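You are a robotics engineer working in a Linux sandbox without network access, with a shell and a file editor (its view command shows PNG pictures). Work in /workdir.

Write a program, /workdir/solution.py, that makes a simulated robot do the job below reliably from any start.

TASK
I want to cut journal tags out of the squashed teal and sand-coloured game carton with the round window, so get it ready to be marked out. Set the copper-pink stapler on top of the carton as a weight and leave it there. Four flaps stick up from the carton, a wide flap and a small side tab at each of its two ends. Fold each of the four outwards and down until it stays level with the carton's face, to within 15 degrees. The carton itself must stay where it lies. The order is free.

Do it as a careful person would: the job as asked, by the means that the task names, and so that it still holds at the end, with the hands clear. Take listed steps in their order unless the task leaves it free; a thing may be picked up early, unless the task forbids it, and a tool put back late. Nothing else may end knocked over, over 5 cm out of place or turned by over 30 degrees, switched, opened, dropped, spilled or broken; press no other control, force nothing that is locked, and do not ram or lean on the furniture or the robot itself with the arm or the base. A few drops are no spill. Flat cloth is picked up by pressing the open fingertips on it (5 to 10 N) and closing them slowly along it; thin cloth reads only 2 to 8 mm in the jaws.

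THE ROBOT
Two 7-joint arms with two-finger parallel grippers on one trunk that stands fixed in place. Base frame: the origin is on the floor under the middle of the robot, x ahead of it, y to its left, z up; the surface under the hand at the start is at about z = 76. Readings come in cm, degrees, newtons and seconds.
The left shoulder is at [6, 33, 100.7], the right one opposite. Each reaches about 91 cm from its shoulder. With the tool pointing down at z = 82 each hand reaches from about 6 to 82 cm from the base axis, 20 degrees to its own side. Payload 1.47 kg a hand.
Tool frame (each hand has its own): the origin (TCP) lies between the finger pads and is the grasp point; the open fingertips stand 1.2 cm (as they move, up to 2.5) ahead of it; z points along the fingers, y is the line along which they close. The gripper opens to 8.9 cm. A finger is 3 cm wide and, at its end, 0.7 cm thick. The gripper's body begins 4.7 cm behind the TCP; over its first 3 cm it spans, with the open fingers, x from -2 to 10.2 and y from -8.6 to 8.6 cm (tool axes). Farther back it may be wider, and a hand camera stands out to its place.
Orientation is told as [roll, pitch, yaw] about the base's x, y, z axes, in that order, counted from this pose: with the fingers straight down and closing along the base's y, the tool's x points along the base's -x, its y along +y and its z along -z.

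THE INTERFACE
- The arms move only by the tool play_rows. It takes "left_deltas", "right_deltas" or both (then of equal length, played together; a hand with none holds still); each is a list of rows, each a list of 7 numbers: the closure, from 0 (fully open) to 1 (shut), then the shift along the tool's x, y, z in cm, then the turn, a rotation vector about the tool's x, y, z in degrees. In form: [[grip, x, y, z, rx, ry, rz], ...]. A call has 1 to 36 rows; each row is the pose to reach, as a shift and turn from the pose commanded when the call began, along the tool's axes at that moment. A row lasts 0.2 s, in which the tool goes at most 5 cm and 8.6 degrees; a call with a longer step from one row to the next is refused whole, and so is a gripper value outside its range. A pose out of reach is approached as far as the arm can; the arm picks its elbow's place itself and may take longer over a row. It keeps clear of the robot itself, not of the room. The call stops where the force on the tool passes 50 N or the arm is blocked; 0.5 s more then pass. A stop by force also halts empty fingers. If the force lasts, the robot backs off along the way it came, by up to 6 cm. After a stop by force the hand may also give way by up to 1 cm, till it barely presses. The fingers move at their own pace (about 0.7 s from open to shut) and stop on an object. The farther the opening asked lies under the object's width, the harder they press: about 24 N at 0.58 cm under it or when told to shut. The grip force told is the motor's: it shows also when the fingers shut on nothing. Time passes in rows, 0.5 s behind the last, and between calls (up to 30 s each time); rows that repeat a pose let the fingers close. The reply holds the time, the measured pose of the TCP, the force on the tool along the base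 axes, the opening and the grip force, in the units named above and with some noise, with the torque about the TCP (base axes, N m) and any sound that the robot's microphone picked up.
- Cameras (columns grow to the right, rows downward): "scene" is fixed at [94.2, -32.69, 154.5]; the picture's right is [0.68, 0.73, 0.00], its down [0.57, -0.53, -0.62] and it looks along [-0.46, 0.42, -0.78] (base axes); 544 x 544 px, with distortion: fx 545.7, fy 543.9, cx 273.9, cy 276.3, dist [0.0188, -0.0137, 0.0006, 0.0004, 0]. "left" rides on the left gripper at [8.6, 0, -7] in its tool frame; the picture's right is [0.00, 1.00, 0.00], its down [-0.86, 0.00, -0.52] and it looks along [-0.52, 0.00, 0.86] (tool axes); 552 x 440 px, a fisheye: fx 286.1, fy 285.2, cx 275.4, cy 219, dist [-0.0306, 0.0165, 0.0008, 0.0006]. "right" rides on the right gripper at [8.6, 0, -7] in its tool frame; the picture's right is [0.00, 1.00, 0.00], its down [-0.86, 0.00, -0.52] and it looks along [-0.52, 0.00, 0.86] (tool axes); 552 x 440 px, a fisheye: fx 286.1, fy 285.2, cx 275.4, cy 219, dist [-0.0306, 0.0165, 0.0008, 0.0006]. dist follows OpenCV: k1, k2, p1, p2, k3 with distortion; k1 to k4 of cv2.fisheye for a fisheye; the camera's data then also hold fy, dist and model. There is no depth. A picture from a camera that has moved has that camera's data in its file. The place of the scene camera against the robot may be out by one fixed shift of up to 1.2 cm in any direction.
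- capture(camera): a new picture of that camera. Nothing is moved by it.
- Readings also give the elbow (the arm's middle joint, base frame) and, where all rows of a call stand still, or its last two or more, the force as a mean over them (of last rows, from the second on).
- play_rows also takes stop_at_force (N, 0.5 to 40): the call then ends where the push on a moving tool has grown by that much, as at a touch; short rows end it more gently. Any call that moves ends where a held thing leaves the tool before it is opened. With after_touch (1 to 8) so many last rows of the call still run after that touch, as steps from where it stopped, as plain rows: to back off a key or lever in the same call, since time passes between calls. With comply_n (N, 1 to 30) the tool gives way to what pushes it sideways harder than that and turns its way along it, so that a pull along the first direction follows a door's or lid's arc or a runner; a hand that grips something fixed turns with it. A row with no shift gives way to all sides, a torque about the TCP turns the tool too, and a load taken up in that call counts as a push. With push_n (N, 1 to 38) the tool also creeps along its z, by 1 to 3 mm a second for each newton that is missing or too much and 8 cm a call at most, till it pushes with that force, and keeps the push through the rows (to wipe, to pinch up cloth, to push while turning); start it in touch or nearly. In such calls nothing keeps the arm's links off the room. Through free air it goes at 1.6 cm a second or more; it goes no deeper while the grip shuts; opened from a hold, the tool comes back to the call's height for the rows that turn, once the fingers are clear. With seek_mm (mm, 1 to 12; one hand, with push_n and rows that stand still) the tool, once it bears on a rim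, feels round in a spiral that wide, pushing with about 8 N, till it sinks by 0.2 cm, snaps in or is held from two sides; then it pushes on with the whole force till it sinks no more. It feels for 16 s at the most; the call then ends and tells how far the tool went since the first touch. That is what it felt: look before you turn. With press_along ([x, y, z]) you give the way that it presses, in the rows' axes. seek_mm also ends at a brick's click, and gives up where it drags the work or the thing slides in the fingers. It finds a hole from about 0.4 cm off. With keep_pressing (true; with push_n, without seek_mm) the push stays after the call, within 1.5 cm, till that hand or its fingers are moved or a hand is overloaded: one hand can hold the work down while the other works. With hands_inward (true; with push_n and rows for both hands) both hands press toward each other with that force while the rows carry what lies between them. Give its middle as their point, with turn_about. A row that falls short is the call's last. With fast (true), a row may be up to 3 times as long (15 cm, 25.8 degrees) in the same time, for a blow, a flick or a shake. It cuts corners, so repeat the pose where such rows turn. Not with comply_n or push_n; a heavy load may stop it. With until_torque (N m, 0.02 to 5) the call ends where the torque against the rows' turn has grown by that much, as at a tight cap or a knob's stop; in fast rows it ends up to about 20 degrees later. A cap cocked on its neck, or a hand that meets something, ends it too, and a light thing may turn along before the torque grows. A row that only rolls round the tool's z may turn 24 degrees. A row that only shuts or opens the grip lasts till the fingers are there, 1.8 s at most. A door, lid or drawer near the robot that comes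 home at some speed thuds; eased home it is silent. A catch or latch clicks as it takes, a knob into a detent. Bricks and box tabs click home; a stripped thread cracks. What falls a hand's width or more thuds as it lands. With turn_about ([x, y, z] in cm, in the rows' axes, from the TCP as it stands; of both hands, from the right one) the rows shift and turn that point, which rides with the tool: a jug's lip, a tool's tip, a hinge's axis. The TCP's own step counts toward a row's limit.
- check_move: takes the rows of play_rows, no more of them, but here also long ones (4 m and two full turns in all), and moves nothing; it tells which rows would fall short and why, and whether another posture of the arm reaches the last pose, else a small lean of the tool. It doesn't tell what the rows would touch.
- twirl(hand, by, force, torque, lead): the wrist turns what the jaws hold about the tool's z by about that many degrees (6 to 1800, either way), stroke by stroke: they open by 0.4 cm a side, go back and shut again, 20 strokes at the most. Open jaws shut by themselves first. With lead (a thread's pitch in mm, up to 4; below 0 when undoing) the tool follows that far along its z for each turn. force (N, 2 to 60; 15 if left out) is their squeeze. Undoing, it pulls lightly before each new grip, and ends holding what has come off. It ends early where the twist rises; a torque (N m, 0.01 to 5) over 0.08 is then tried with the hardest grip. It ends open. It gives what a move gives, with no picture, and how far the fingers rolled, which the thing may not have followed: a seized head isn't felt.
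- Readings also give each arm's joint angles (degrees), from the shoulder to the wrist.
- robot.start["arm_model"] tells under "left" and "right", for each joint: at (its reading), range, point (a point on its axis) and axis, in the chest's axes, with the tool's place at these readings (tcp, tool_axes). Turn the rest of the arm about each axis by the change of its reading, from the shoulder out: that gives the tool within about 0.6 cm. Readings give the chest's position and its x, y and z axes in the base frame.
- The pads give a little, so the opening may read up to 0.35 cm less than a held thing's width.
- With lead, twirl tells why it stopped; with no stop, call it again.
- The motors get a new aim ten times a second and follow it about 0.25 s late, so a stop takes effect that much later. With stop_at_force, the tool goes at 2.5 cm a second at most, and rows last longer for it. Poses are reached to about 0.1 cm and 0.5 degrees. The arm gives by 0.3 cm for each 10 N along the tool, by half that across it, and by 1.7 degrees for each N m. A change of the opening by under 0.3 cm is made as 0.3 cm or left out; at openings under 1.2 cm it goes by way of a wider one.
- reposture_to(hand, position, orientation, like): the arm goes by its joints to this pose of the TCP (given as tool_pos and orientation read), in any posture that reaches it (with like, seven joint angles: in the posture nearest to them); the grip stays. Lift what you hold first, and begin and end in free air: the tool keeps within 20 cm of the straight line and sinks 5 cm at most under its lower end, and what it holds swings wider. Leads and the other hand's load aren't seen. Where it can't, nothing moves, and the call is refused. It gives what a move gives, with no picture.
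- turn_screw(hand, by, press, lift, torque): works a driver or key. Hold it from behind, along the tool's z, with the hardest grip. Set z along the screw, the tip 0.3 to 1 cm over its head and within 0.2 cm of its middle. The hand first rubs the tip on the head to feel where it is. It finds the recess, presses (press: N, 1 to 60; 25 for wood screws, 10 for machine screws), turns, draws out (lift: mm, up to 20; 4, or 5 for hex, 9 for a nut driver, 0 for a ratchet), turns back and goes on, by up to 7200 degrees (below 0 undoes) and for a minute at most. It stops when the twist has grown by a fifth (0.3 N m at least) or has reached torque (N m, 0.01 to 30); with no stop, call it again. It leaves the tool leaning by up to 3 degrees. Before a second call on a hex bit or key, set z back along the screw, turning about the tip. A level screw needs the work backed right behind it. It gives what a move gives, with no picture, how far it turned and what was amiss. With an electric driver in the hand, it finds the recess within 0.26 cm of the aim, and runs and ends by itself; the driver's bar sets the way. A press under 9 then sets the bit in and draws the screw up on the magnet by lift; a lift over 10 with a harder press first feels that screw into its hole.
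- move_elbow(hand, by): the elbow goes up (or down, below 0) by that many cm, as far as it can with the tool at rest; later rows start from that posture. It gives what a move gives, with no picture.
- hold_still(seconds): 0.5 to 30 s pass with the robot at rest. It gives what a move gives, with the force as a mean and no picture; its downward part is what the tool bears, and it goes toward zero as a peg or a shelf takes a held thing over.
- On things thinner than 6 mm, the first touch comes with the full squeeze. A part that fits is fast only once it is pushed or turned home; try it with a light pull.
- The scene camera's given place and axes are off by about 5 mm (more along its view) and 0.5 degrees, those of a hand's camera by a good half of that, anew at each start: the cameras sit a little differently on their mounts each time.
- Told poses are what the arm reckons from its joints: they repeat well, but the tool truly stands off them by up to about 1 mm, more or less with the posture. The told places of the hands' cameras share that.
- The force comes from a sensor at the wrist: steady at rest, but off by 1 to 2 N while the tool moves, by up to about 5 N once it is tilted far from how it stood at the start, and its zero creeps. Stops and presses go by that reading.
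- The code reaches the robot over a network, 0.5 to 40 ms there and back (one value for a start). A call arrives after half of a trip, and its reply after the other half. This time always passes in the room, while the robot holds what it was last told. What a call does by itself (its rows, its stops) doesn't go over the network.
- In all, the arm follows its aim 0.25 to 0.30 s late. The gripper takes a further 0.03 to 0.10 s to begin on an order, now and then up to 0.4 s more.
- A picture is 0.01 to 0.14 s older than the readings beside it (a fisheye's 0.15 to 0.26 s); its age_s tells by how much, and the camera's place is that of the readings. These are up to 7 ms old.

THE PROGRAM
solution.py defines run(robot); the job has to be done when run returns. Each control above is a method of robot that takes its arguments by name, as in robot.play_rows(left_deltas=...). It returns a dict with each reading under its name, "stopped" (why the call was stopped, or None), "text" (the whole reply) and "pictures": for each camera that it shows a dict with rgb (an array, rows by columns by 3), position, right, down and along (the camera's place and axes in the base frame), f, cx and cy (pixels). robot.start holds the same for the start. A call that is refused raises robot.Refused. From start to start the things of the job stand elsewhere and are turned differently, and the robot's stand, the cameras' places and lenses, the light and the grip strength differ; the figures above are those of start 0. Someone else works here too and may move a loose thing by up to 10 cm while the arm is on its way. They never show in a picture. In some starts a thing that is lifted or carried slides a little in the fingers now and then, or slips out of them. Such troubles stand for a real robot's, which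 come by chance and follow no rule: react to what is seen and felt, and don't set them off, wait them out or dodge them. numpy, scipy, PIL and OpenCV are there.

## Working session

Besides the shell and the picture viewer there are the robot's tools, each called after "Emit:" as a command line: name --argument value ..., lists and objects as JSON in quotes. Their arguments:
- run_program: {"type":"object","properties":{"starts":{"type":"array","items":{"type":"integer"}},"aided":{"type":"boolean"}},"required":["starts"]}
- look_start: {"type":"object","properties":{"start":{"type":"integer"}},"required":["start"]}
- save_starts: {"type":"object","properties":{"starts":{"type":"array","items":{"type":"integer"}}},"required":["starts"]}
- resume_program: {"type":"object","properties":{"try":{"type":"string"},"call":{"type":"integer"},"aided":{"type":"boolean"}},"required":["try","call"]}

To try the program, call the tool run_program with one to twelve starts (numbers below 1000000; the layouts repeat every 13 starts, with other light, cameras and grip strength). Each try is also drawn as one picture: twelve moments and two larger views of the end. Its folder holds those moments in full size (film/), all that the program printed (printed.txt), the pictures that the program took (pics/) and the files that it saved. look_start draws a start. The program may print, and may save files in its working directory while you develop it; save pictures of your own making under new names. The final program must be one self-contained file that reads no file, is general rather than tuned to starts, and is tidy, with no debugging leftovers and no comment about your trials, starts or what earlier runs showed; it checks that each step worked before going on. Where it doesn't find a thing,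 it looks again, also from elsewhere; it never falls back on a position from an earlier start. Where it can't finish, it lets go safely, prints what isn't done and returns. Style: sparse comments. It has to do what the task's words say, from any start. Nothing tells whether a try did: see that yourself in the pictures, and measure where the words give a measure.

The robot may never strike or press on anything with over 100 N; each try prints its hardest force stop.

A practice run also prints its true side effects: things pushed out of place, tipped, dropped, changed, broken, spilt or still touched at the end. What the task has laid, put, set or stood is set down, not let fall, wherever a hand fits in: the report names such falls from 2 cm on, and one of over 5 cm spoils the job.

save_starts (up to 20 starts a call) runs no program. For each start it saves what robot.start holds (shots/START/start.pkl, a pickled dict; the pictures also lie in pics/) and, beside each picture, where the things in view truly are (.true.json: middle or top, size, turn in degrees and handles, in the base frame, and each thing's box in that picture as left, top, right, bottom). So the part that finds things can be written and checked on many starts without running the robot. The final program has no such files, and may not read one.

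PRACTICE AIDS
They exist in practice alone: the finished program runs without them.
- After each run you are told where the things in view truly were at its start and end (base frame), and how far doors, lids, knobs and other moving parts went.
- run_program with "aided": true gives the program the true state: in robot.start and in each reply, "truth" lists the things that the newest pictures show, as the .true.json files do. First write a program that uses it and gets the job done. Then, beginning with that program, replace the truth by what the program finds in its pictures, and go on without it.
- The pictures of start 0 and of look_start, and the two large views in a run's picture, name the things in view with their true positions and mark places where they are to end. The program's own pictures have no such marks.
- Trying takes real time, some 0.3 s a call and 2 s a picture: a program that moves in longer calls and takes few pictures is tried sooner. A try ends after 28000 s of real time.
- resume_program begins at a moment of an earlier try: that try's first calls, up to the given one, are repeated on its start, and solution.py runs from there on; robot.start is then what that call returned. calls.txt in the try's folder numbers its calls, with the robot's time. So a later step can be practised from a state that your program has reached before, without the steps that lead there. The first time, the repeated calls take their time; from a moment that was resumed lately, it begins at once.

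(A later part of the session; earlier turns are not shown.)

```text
truly, at the start (base frame, cm): rose-gold stapler middle [38.1, 0.4, 77.4], turned 26.0 degrees; flattened game carton middle [67.4, -1.2, 77.0], turned -90.0 degrees; barcode flap of the game carton middle [55.4, 0.4, 80.7], turned to 70.0 degrees (shut -5.0, open 150.0); blue side tab of the game carton middle [57.7, -8.4, 78.6], turned to 70.0 degrees (shut -5.0, open 150.0); top flap of the game carton middle [78.1, 2.1, 81.4], turned to 70.0 degrees (shut -5.0, open 150.0); sand side tab of the game carton middle [78.6, -6.6, 78.6], turned to 70.0 degrees (shut -5.0, open 150.0); stapler arm middle [38.8, 0.7, 80.7], turned to -0.0 degrees (shut 0.0, open 7.0); staple magazine middle [38.1, 0.4, 78.6], turned to -0.0 degrees (shut 0.0, open 4.0); blank manila tag middle [56.0, 20.0, 76.0], turned -84.0 degrees; long white offcut middle [57.4, 8.6, 76.0], turned -89.0 degrees; cap of the glue pen middle [63.5, -31.9, 87.1], turned -116.0 degrees; blank ivory tag middle [70.0, 21.0, 76.0], turned -98.0 degrees; glue pen middle [63.6, -31.8, 81.8], turned -116.0 degrees; cream hang card with a checked header middle [57.7, -20.5, 76.2], turned -85.0 degrees; plain white card middle [60.3, -19.3, 76.0], turned -97.0 degrees; blank sage tag middle [71.0, 29.0, 76.0], turned -86.0 degrees
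truly, at the end (base frame, cm): rose-gold stapler middle [68.0, -0.5, 79.3], turned 4.0 degrees; flattened game carton middle [67.4, -1.2, 77.0], turned -90.0 degrees; barcode flap of the game carton middle [53.8, 0.3, 77.6], turned to 7.1 degrees (shut -5.0, open 150.0); blue side tab of the game carton middle [56.6, -8.1, 77.3], turned to 6.3 degrees (shut -5.0, open 150.0); top flap of the game carton middle [80.9, 2.2, 78.3], turned to 1.0 degrees (shut -5.0, open 150.0); sand side tab of the game carton middle [79.6, -5.9, 77.2], turned to -0.6 degrees (shut -5.0, open 150.0); cap of the glue pen middle [63.5, -31.9, 87.1], turned -116.0 degrees; glue pen middle [63.6, -31.8, 81.8], turned -116.0 degrees; brown kraft card middle [61.0, -38.9, 76.0], turned -56.0 degrees; blank manila tag middle [56.0, 20.0, 76.0], turned -84.0 degrees; strip of white gauze middle [49.5, -63.0, 76.1], its own corners [[47.3, -56.0, 76.1], [48.1, -70.5, 76.0], [51.7, -70.3, 76.0], [50.7, -55.6, 76.2]], 96% lying open; cream hang card with a checked header middle [57.7, -20.5, 76.2], turned -85.0 degrees; aged tan card middle [63.9, -31.5, 76.1], turned -135.0 degrees; strip of tape backing middle [66.2, -32.7, 76.2], its own corners [[65.3, -31.5, 76.3], [66.3, -34.2, 76.2], [67.1, -34.0, 76.2], [65.9, -31.2, 76.3]], 100% lying open; plain white card middle [60.3, -19.3, 76.0], turned -97.0 degrees; pale yellow card middle [67.2, -47.8, 76.0], turned -96.0 degrees
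truly, parts that move: barcode flap of the game carton turns from -5 (shut) to 150 (open) degrees: 70 at the start, 7.1 to 70 on the way, 7.1 at the end; blue side tab of the game carton turns from -5 (shut) to 150 (open) degrees: 70 at the start, 6.3 to 70 on the way, 6.3 at the end; top flap of the game carton turns from -5 (shut) to 150 (open) degrees: 70 at the start, 1 to 70 on the way, 1 at the end; sand side tab of the game carton turns from -5 (shut) to 150 (open) degrees: 70 at the start, -0.6 to 70 on the way, -0.6 at the end; stapler arm turns from 0 (shut) to 7 (open) degrees: -0 at the start, -0 to -0 on the way, -0 at the end; staple magazine turns from 0 (shut) to 4 (open) degrees: -0 at the start, -0 to -0 on the way, -0 at the end

start 110: the program ran to its end; ended at 148 s after 94 calls; force stops 0; side effects: none; picture: runs/020_start110/film.png
truly, at the start (base frame, cm): rose-gold stapler middle [35.6, -7.7, 77.4], turned 79.0 degrees; flattened game carton middle [67.4, -1.2, 77.0], turned -90.0 degrees; barcode flap of the game carton middle [55.4, 0.4, 80.7], turned to 70.0 degrees (shut -5.0, open 150.0); blue side tab of the game carton middle [57.7, -8.4, 78.6], turned to 70.0 degrees (shut -5.0, open 150.0); top flap of the game carton middle [78.1, 2.1, 81.4], turned to 70.0 degrees (shut -5.0, open 150.0); sand side tab of the game carton middle [78.6, -6.6, 78.6], turned to 70.0 degrees (shut -5.0, open 150.0); stapler arm middle [35.7, -6.9, 80.7], turned to -0.0 degrees (shut 0.0, open 7.0); staple magazine middle [35.6, -7.7, 78.6], turned to -0.0 degrees (shut 0.0, open 4.0); cap of the glue pen middle [63.5, -31.9, 87.1], turned -116.0 degrees; cream hang card with a checked header middle [57.7, -20.5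, 76.2], turned -85.0 degrees; plain white card middle [60.3, -19.3, 76.0], turned -97.0 degrees; long white offcut middle [57.4, 8.6, 76.0], turned -89.0 degrees; glue pen middle [63.6, -31.8, 81.8], turned -116.0 degrees; blank manila tag middle [56.0, 20.0, 76.0], turned -84.0 degrees; windmill postage stamp middle [65.3, -17.3, 76.3], turned -86.0 degrees; plum-headed sticker card sealed in its sleeve middle [67.4, -17.3, 76.1], turned -132.0 degrees
truly, at the end (base frame, cm): rose-gold stapler middle [67.8, -0.8, 79.3], turned 5.0 degrees; flattened game carton middle [67.4, -1.2, 77.0], turned -90.0 degrees; barcode flap of the game carton middle [53.7, 0.1, 77.6], turned to 7.5 degrees (shut -5.0, open 150.0); blue side tab of the game carton middle [56.6, -8.2, 77.3], turned to 5.7 degrees (shut -5.0, open 150.0); top flap of the game carton middle [80.8, 2.3, 78.3], turned to 2.3 degrees (shut -5.0, open 150.0); sand side tab of the game carton middle [79.5, -5.8, 77.3], turned to 2.4 degrees (shut -5.0, open 150.0); cap of the glue pen middle [63.5, -31.9, 87.1], turned -116.0 degrees; glue pen middle [63.6, -31.8, 81.8], turned -116.0 degrees; brown kraft card middle [61.0, -38.9, 76.0], turned -56.0 degrees; blank manila tag middle [56.0, 20.0, 76.0], turned -84.0 degrees; cream hang card with a checked header middle [57.7, -20.5, 76.2], turned -85.0 degrees; aged tan card middle [63.9, -31.5, 76.1], turned -135.0 degrees; strip of tape backing middle [66.2, -32.7, 76.2], its own corners [[65.3, -31.5, 76.3], [66.3, -34.2, 76.2], [67.1, -34.0, 76.2], [65.9, -31.2, 76.3]], 100% lying open; plain white card middle [60.3, -19.3, 76.0], turned -97.0 degrees; pale yellow card middle [67.2, -47.8, 76.0], turned -96.0 degrees; thin torn strip middle [69.2,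 -29.9, 76.0], its own corners [[67.9, -28.0, 76.0], [69.6, -32.3, 76.0], [69.9, -32.3, 76.0], [69.6, -29.7, 76.0]], 100% lying open
truly, parts that move: barcode flap of the game carton turns from -5 (shut) to 150 (open) degrees: 70 at the start, 7.5 to 70 on the way, 7.5 at the end; blue side tab of the game carton turns from -5 (shut) to 150 (open) degrees: 70 at the start, 5.7 to 70 on the way, 5.7 at the end; top flap of the game carton turns from -5 (shut) to 150 (open) degrees: 70 at the start, 2.3 to 70 on the way, 2.3 at the end; sand side tab of the game carton turns from -5 (shut) to 150 (open) degrees: 70 at the start, 2.4 to 70 on the way, 2.4 at the end; stapler arm turns from 0 (shut) to 7 (open) degrees: -0 at the start, -0 to -0 on the way, -0 at the end; staple magazine turns from 0 (shut) to 4 (open) degrees: -0 at the start, -0 to -0 on the way, -0 at the end

start 111: the program ran to its end; ended at 169 s after 97 calls; force stops 0; side effects: none; picture: runs/020_start111/film.png
truly, at the start (base frame, cm): rose-gold stapler middle [39.5, 13.0, 77.4], turned 133.0 degrees; flattened game carton middle [67.4, -1.2, 77.0], turned -90.0 degrees; barcode flap of the game carton middle [55.4, 0.4, 80.7], turned to 70.0 degrees (shut -5.0, open 150.0); blue side tab of the game carton middle [57.7, -8.4, 78.6], turned to 70.0 degrees (shut -5.0, open 150.0); top flap of the game carton middle [78.1, 2.1, 81.4], turned to 70.0 degrees (shut -5.0, open 150.0); sand side tab of the game carton middle [78.6, -6.6, 78.6], turned to 70.0 degrees (shut -5.0, open 150.0); stapler arm middle [39.0, 13.6, 80.7], turned to -0.0 degrees (shut 0.0, open 7.0); staple magazine middle [39.5, 13.1, 78.6], turned to -0.0 degrees (shut 0.0, open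 4.0); blank manila tag middle [56.0, 20.0, 76.0], turned -84.0 degrees; cap of the glue pen middle [63.5, -31.9, 87.1], turned -116.0 degrees; cream hang card with a checked header middle [57.7, -20.5, 76.2], turned -85.0 degrees; long white offcut middle [57.4, 8.6, 76.0], turned -89.0 degrees; plain white card middle [60.3, -19.3, 76.0], turned -97.0 degrees; glue pen middle [63.6, -31.8, 81.8], turned -116.0 degrees; windmill postage stamp middle [65.3, -17.3, 76.3], turned -86.0 degrees; plum-headed sticker card sealed in its sleeve middle [67.4, -17.3, 76.1], turned -132.0 degrees
truly, at the end (base frame, cm): rose-gold stapler middle [68.1, -1.0, 79.3], turned -175.0 degrees; flattened game carton middle [67.5, -1.2, 77.0], turned -90.0 degrees; barcode flap of the game carton middle [53.8, 0.2, 77.6], turned to 7.4 degrees (shut -5.0, open 150.0); blue side tab of the game carton middle [56.7, -8.2, 77.3], turned to 8.3 degrees (shut -5.0, open 150.0); top flap of the game carton middle [80.9, 2.2, 78.3], turned to 1.4 degrees (shut -5.0, open 150.0); sand side tab of the game carton middle [79.6, -6.0, 77.3], turned to 5.2 degrees (shut -5.0, open 150.0); cap of the glue pen middle [63.5, -31.9, 87.1], turned -116.0 degrees; glue pen middle [63.6, -31.8, 81.8], turned -116.0 degrees; brown kraft card middle [61.0, -38.9, 76.0], turned -56.0 degrees; strip of white gauze middle [49.5, -63.0, 76.1], its own corners [[47.3, -56.0, 76.1], [48.1, -70.5, 76.0], [51.7, -70.3, 76.0], [50.7, -55.6, 76.2]], 96% lying open; blank manila tag middle [56.0, 20.0, 76.0], turned -84.0 degrees; cream hang card with a checked header middle [57.7, -20.5, 76.2], turned -85.0 degrees; aged tan card middle [63.9, -31.5, 76.1], turned -135.0 degrees; strip of tape backing middle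 [66.2, -32.7, 76.2], its own corners [[65.3, -31.5, 76.3], [66.3, -34.2, 76.2], [67.1, -34.0, 76.2], [65.9, -31.2, 76.3]], 100% lying open; plain white card middle [60.3, -19.3, 76.0], turned -97.0 degrees; pale yellow card middle [67.2, -47.8, 76.0], turned -96.0 degrees
truly, parts that move: barcode flap of the game carton turns from -5 (shut) to 150 (open) degrees: 70 at the start, 7.4 to 70 on the way, 7.4 at the end; blue side tab of the game carton turns from -5 (shut) to 150 (open) degrees: 70 at the start, 8.3 to 70 on the way, 8.3 at the end; top flap of the game carton turns from -5 (shut) to 150 (open) degrees: 70 at the start, 1.4 to 70 on the way, 1.4 at the end; sand side tab of the game carton turns from -5 (shut) to 150 (open) degrees: 70 at the start, 5.2 to 70 on the way, 5.2 at the end; stapler arm turns from 0 (shut) to 7 (open) degrees: -0 at the start, -0 to -0 on the way, -0 at the end; staple magazine turns from 0 (shut) to 4 (open) degrees: -0 at the start, -0 to -0 on the way, -0 at the end
```

```bash
cd /workdir
ls runs/020_start100/film | tail -4; ls runs/020_start100/pics | grep png | tr '\n' ' '; echo; ls runs/020_start105/pics | grep png | tr '\n' ' '
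python3 - <<'E'
import glob,numpy as np,cv2,json
ims=[]
for s in range(100,112):
    f=cv2.imread(f'runs/020_start{s}/film.png')
    g=[p for p in sorted(glob.glob(f'runs/020_start{s}/film/*')) if 'scene' in p or True]
    t=f[400:600,1020:1220]; t=cv2.resize(t,(300,300),interpolation=cv2.INTER_CUBIC); cv2.putText(t,str(s),(4,18),0,0.6,(255,255,255),2); ims.append(t)
cv2.imwrite('v/ends.png',np.vstack([np.hstack(ims[i:i+4]) for i in (0,4,8)]))
E
```

```text
08_116s.png
09_134s.png
10_158s.png
11_167s.png
000_left.png 000_right.png 000_scene.png 008_left.png 010_left.png 023_left.png 026_left.png 036_left.png 038_left.png 047_left.png 049_left.png 059_left.png 061_left.png 062_scene.png 065_left.png 068_left.png 072_left.png 074_left.png 078_left.png 083_left.png 085_left.png 086_scene.png 089_left.png 092_left.png 095_left.png 097_left.png 101_left.png 128_left.png 130_left.png 
000_left.png 000_right.png 000_scene.png 007_left.png 009_left.png 022_left.png 025_left.png 035_left.png 037_left.png 046_left.png 048_left.png 057_left.png 060_left.png 076_left.png 078_left.png 092_left.png 094_left.png 095_scene.png 098_left.png 100_left.png 104_left.png 134_left.png 136_left.png 139_left.png 141_left.png 143_left.png 145_left.png 147_left.png 150_left.png 152_left.png 154_left.png 156_left.png 158_left.png 160_left.png 163_left.png 165_left.png 167_left.png 175_left.png 177_left.png 
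```

View /workdir/v/ends.png

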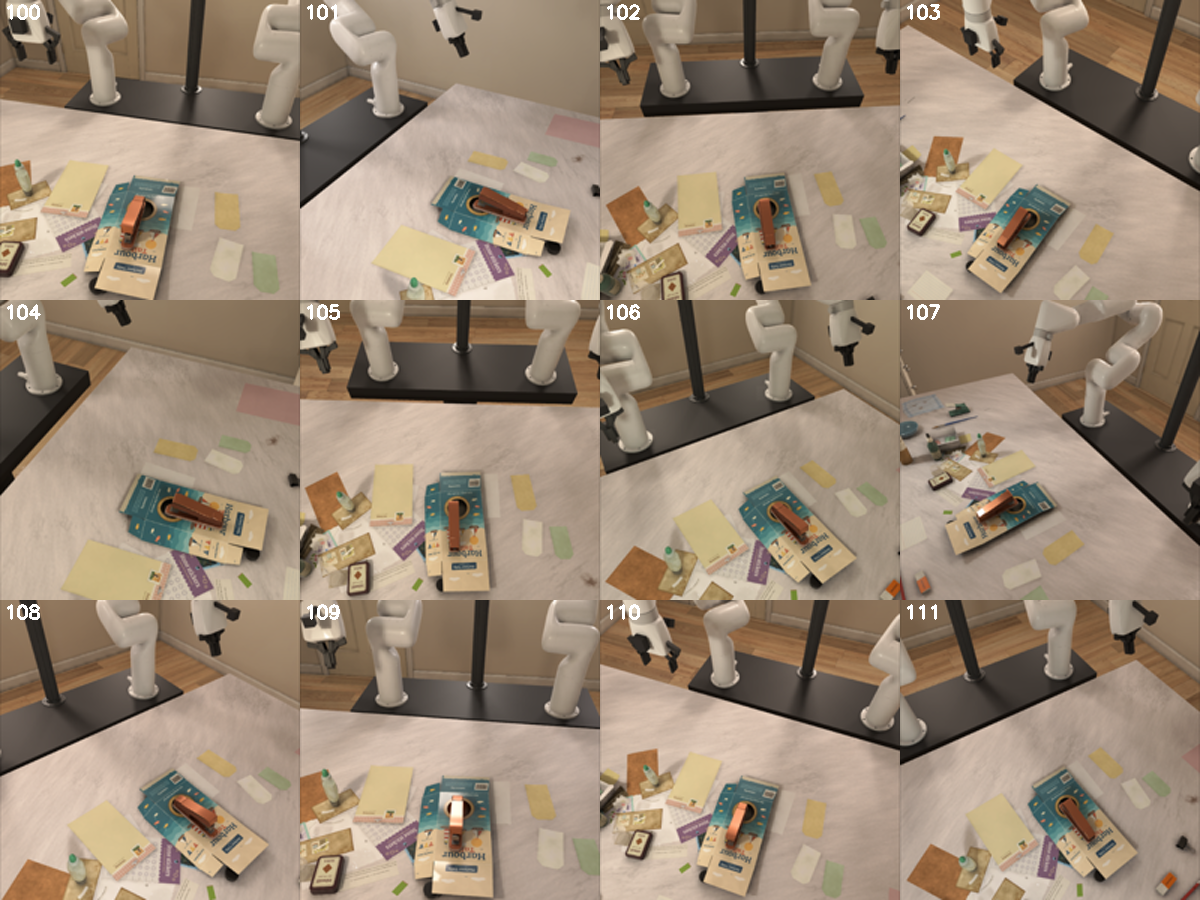

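```bash
cd /workdir && cmp solution.py dev/final_v1.py && echo same && wc -l solution.py && grep -nE "open\(|pickle|truth|imread|np\.load|imwrite" solution.py; ls runs | tail -14; echo; cat runs/020_start100/printed.txt | tail -30; echo ----; cat runs/020_start105/printed.txt | tail -30; ls runs/020_start100/pics | grep png | tr '\n' ' '; echo; ls runs/020_start105/pics | grep png | tr '\n' ' '
```

```text
same
812 solution.py
019_start63
019_start64
020_start100
020_start101
020_start102
020_start103
020_start104
020_start105
020_start106
020_start107
020_start108
020_start109
020_start110
020_start111

Setback: the stapler isn't between the fingers
----
000_left.png 000_right.png 000_scene.png 008_left.png 010_left.png 023_left.png 026_left.png 036_left.png 038_left.png 047_left.png 049_left.png 059_left.png 061_left.png 062_scene.png 065_left.png 068_left.png 072_left.png 074_left.png 078_left.png 083_left.png 085_left.png 086_scene.png 089_left.png 092_left.png 095_left.png 097_left.png 101_left.png 128_left.png 130_left.png 
000_left.png 000_right.png 000_scene.png 007_left.png 009_left.png 022_left.png 025_left.png 035_left.png 037_left.png 046_left.png 048_left.png 057_left.png 060_left.png 076_left.png 078_left.png 092_left.png 094_left.png 095_scene.png 098_left.png 100_left.png 104_left.png 134_left.png 136_left.png 139_left.png 141_left.png 143_left.png 145_left.png 147_left.png 150_left.png 152_left.png 154_left.png 156_left.png 158_left.png 160_left.png 163_left.png 165_left.png 167_left.png 175_left.png 177_left.png 
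```

```bash
cd /workdir && python3 -c "
from PIL import Image
import glob
fs=['runs/020_start100/pics/062_scene.png','runs/020_start100/pics/086_scene.png','runs/020_start100/pics/074_left.png','runs/020_start100/pics/078_left.png']
ims=[Image.open(f).convert('RGB') for f in fs]
W=Image.new('RGB',(1104,984))
W.paste(ims[0],(0,0));W.paste(ims[1],(552,0));W.paste(ims[2],(0,544));W.paste(ims[3],(552,544))
W.save('v/s100.png')
"; sed -n 58,100p runs/020_start100/calls.txt | cut -c1-200
```

```text
58 95.5 s play_rows
59 95.5 s capture
60 96.8 s play_rows
61 100.6 s play_rows
62 100.6 s capture
63 102.5 s play_rows
64 104.7 s play_rows
65 108.0 s play_rows
66 108.1 s capture
67 109.7 s play_rows
68 109.7 s capture
69 110.0 s capture
70 112.3 s play_rows
71 115.2 s play_rows
72 115.2 s capture
73 116.5 s play_rows
74 116.5 s capture
75 117.9 s play_rows
76 119.5 s play_rows
77 119.5 s capture
78 120.7 s play_rows
79 120.8 s capture
80 122.1 s play_rows
81 125.9 s play_rows
82 125.9 s capture
83 128.0 s play_rows
84 129.0 s play_rows
85 130.1 s play_rows
86 131.3 s play_rows
87 132.5 s play_rows
88 133.6 s play_rows
89 134.8 s play_rows
90 137.9 s play_rows
91 139.1 s play_rows
92 140.3 s play_rows
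93 141.4 s play_rows
94 142.6 s play_rows
95 143.8 s play_rows
96 144.9 s play_rows
97 146.1 s play_rows
98 147.3 s play_rows
99 149.4 s play_rows
100 153.4 s play_rows
```

View /workdir/v/s100.png

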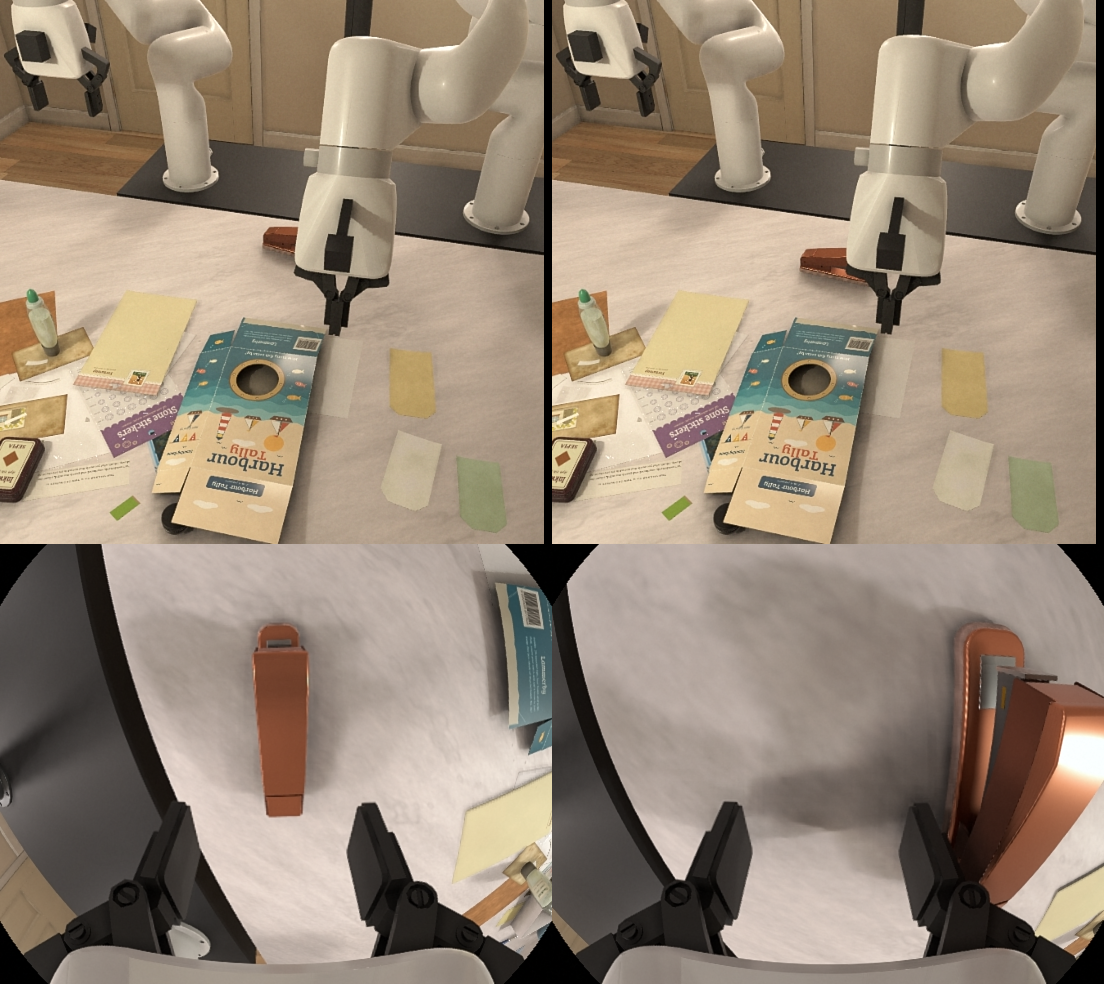

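```bash
cd /workdir && python3 -c "
from PIL import Image
n=['134','136','139','145','152','158','167','175','177']
W=Image.new('RGB',(3*414,3*330))
for i,k in enumerate(n):
    W.paste(Image.open(f'runs/020_start105/pics/{k}_left.png').convert('RGB').resize((414,330)),((i%3)*414,(i//3)*330))
W.save('v/s105.png')
"; grep -n "def " solution.py | tail -45; sed -n '/^def run/,$p' solution.py
```

```text
367:def flap_points(carton, flap, angles):
373:    def __init__(self, start, side):
382:    def forward(self, q):
390:    def posture(self, pos, R):
405:    def __init__(self, robot, side):
413:    def read(self, reply):
421:    def reaches(self, points, R):
424:    def move(self, points, R=None, step=4.0, **options):
442:    def go(self, points, R=None, **options):
447:    def rise(self, z=SAFE_Z):
455:    def travel(self, pos, R, z=SAFE_Z):
464:    def swing_round(self, pos, R, posture):
474:    def parked(self):
477:    def park(self):
482:    def set_grip(self, grip):
487:    def touch_down(self, z):
496:    def holds(self):
499:    def look(self):
504:    def __init__(self, robot):
512:    def table_z(self):
515:    def use(self, arm):
521:    def looks(self):
529:    def locate_carton(self):
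534:    def locate_stapler(self):
538:    def note_stapler(self, views):
545:    def over_carton(self, point):
549:    def lengthwise(self, arm):
553:    def vantages(self, arm):
558:    def main_arm(self):
563:    def inspect(self):
593:    def feel_face(self):
610:    def fold_path(self, arm, flap, end):
637:    def fold(self, flap, end):
652:    def fold_flaps(self):
666:    def carry_path(self, arm, heading, lean, onto_carton):
694:    def carry_plan(self, preferred=None):
705:    def line_up(self):
727:    def pick_up(self, arm, start, take):
740:    def carry(self, arm, poses, unloaded):
754:    def let_go(self, arm, z=None):
762:    def move_stapler(self):
771:    def stapler_rests(self):
777:    def undone(self):
781:    def do(self):
811:def run(robot):
def run(robot):
    Job(robot).do()
```

View /workdir/v/s105.png

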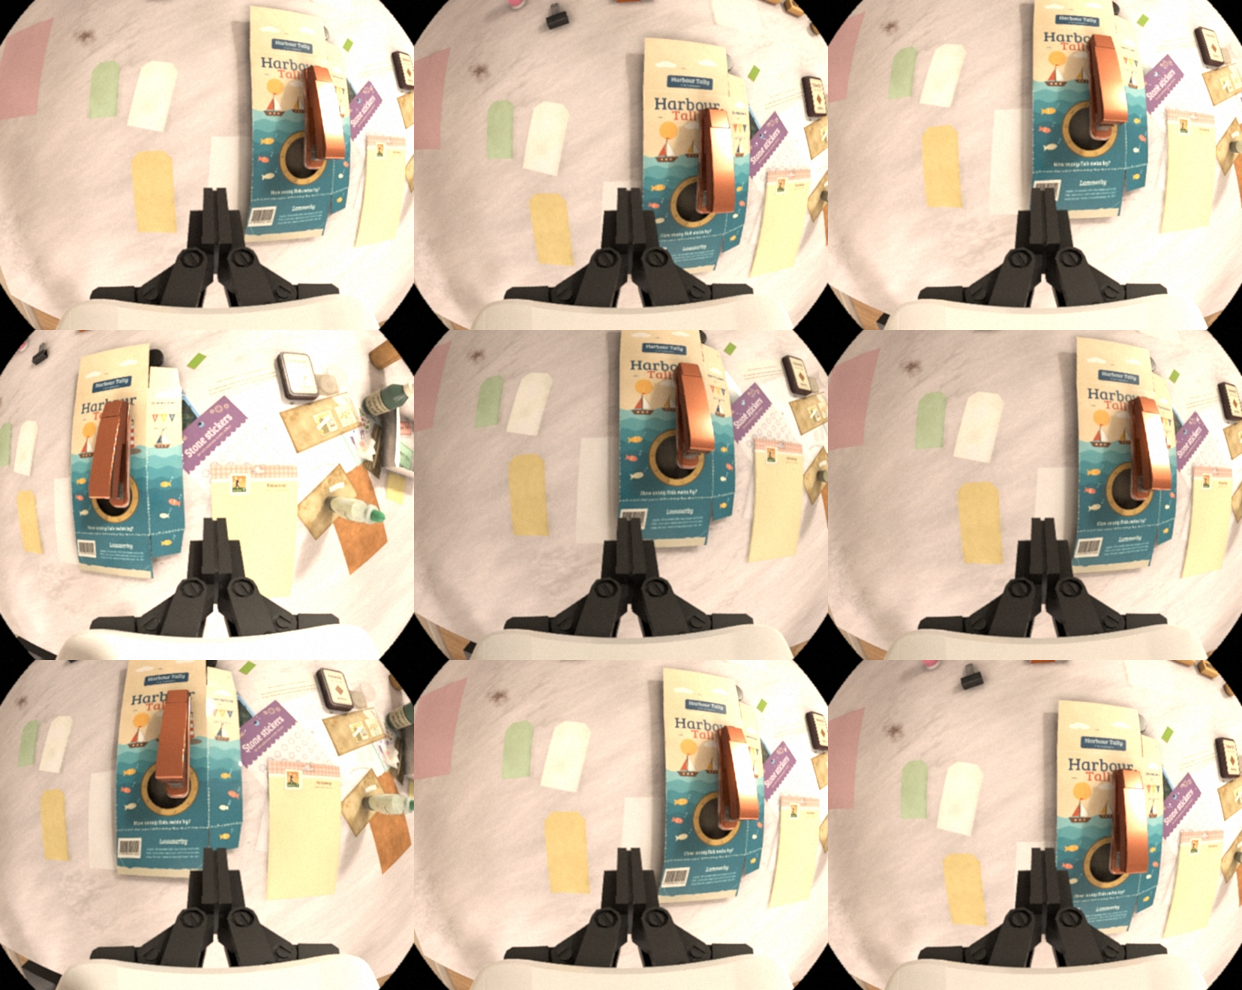

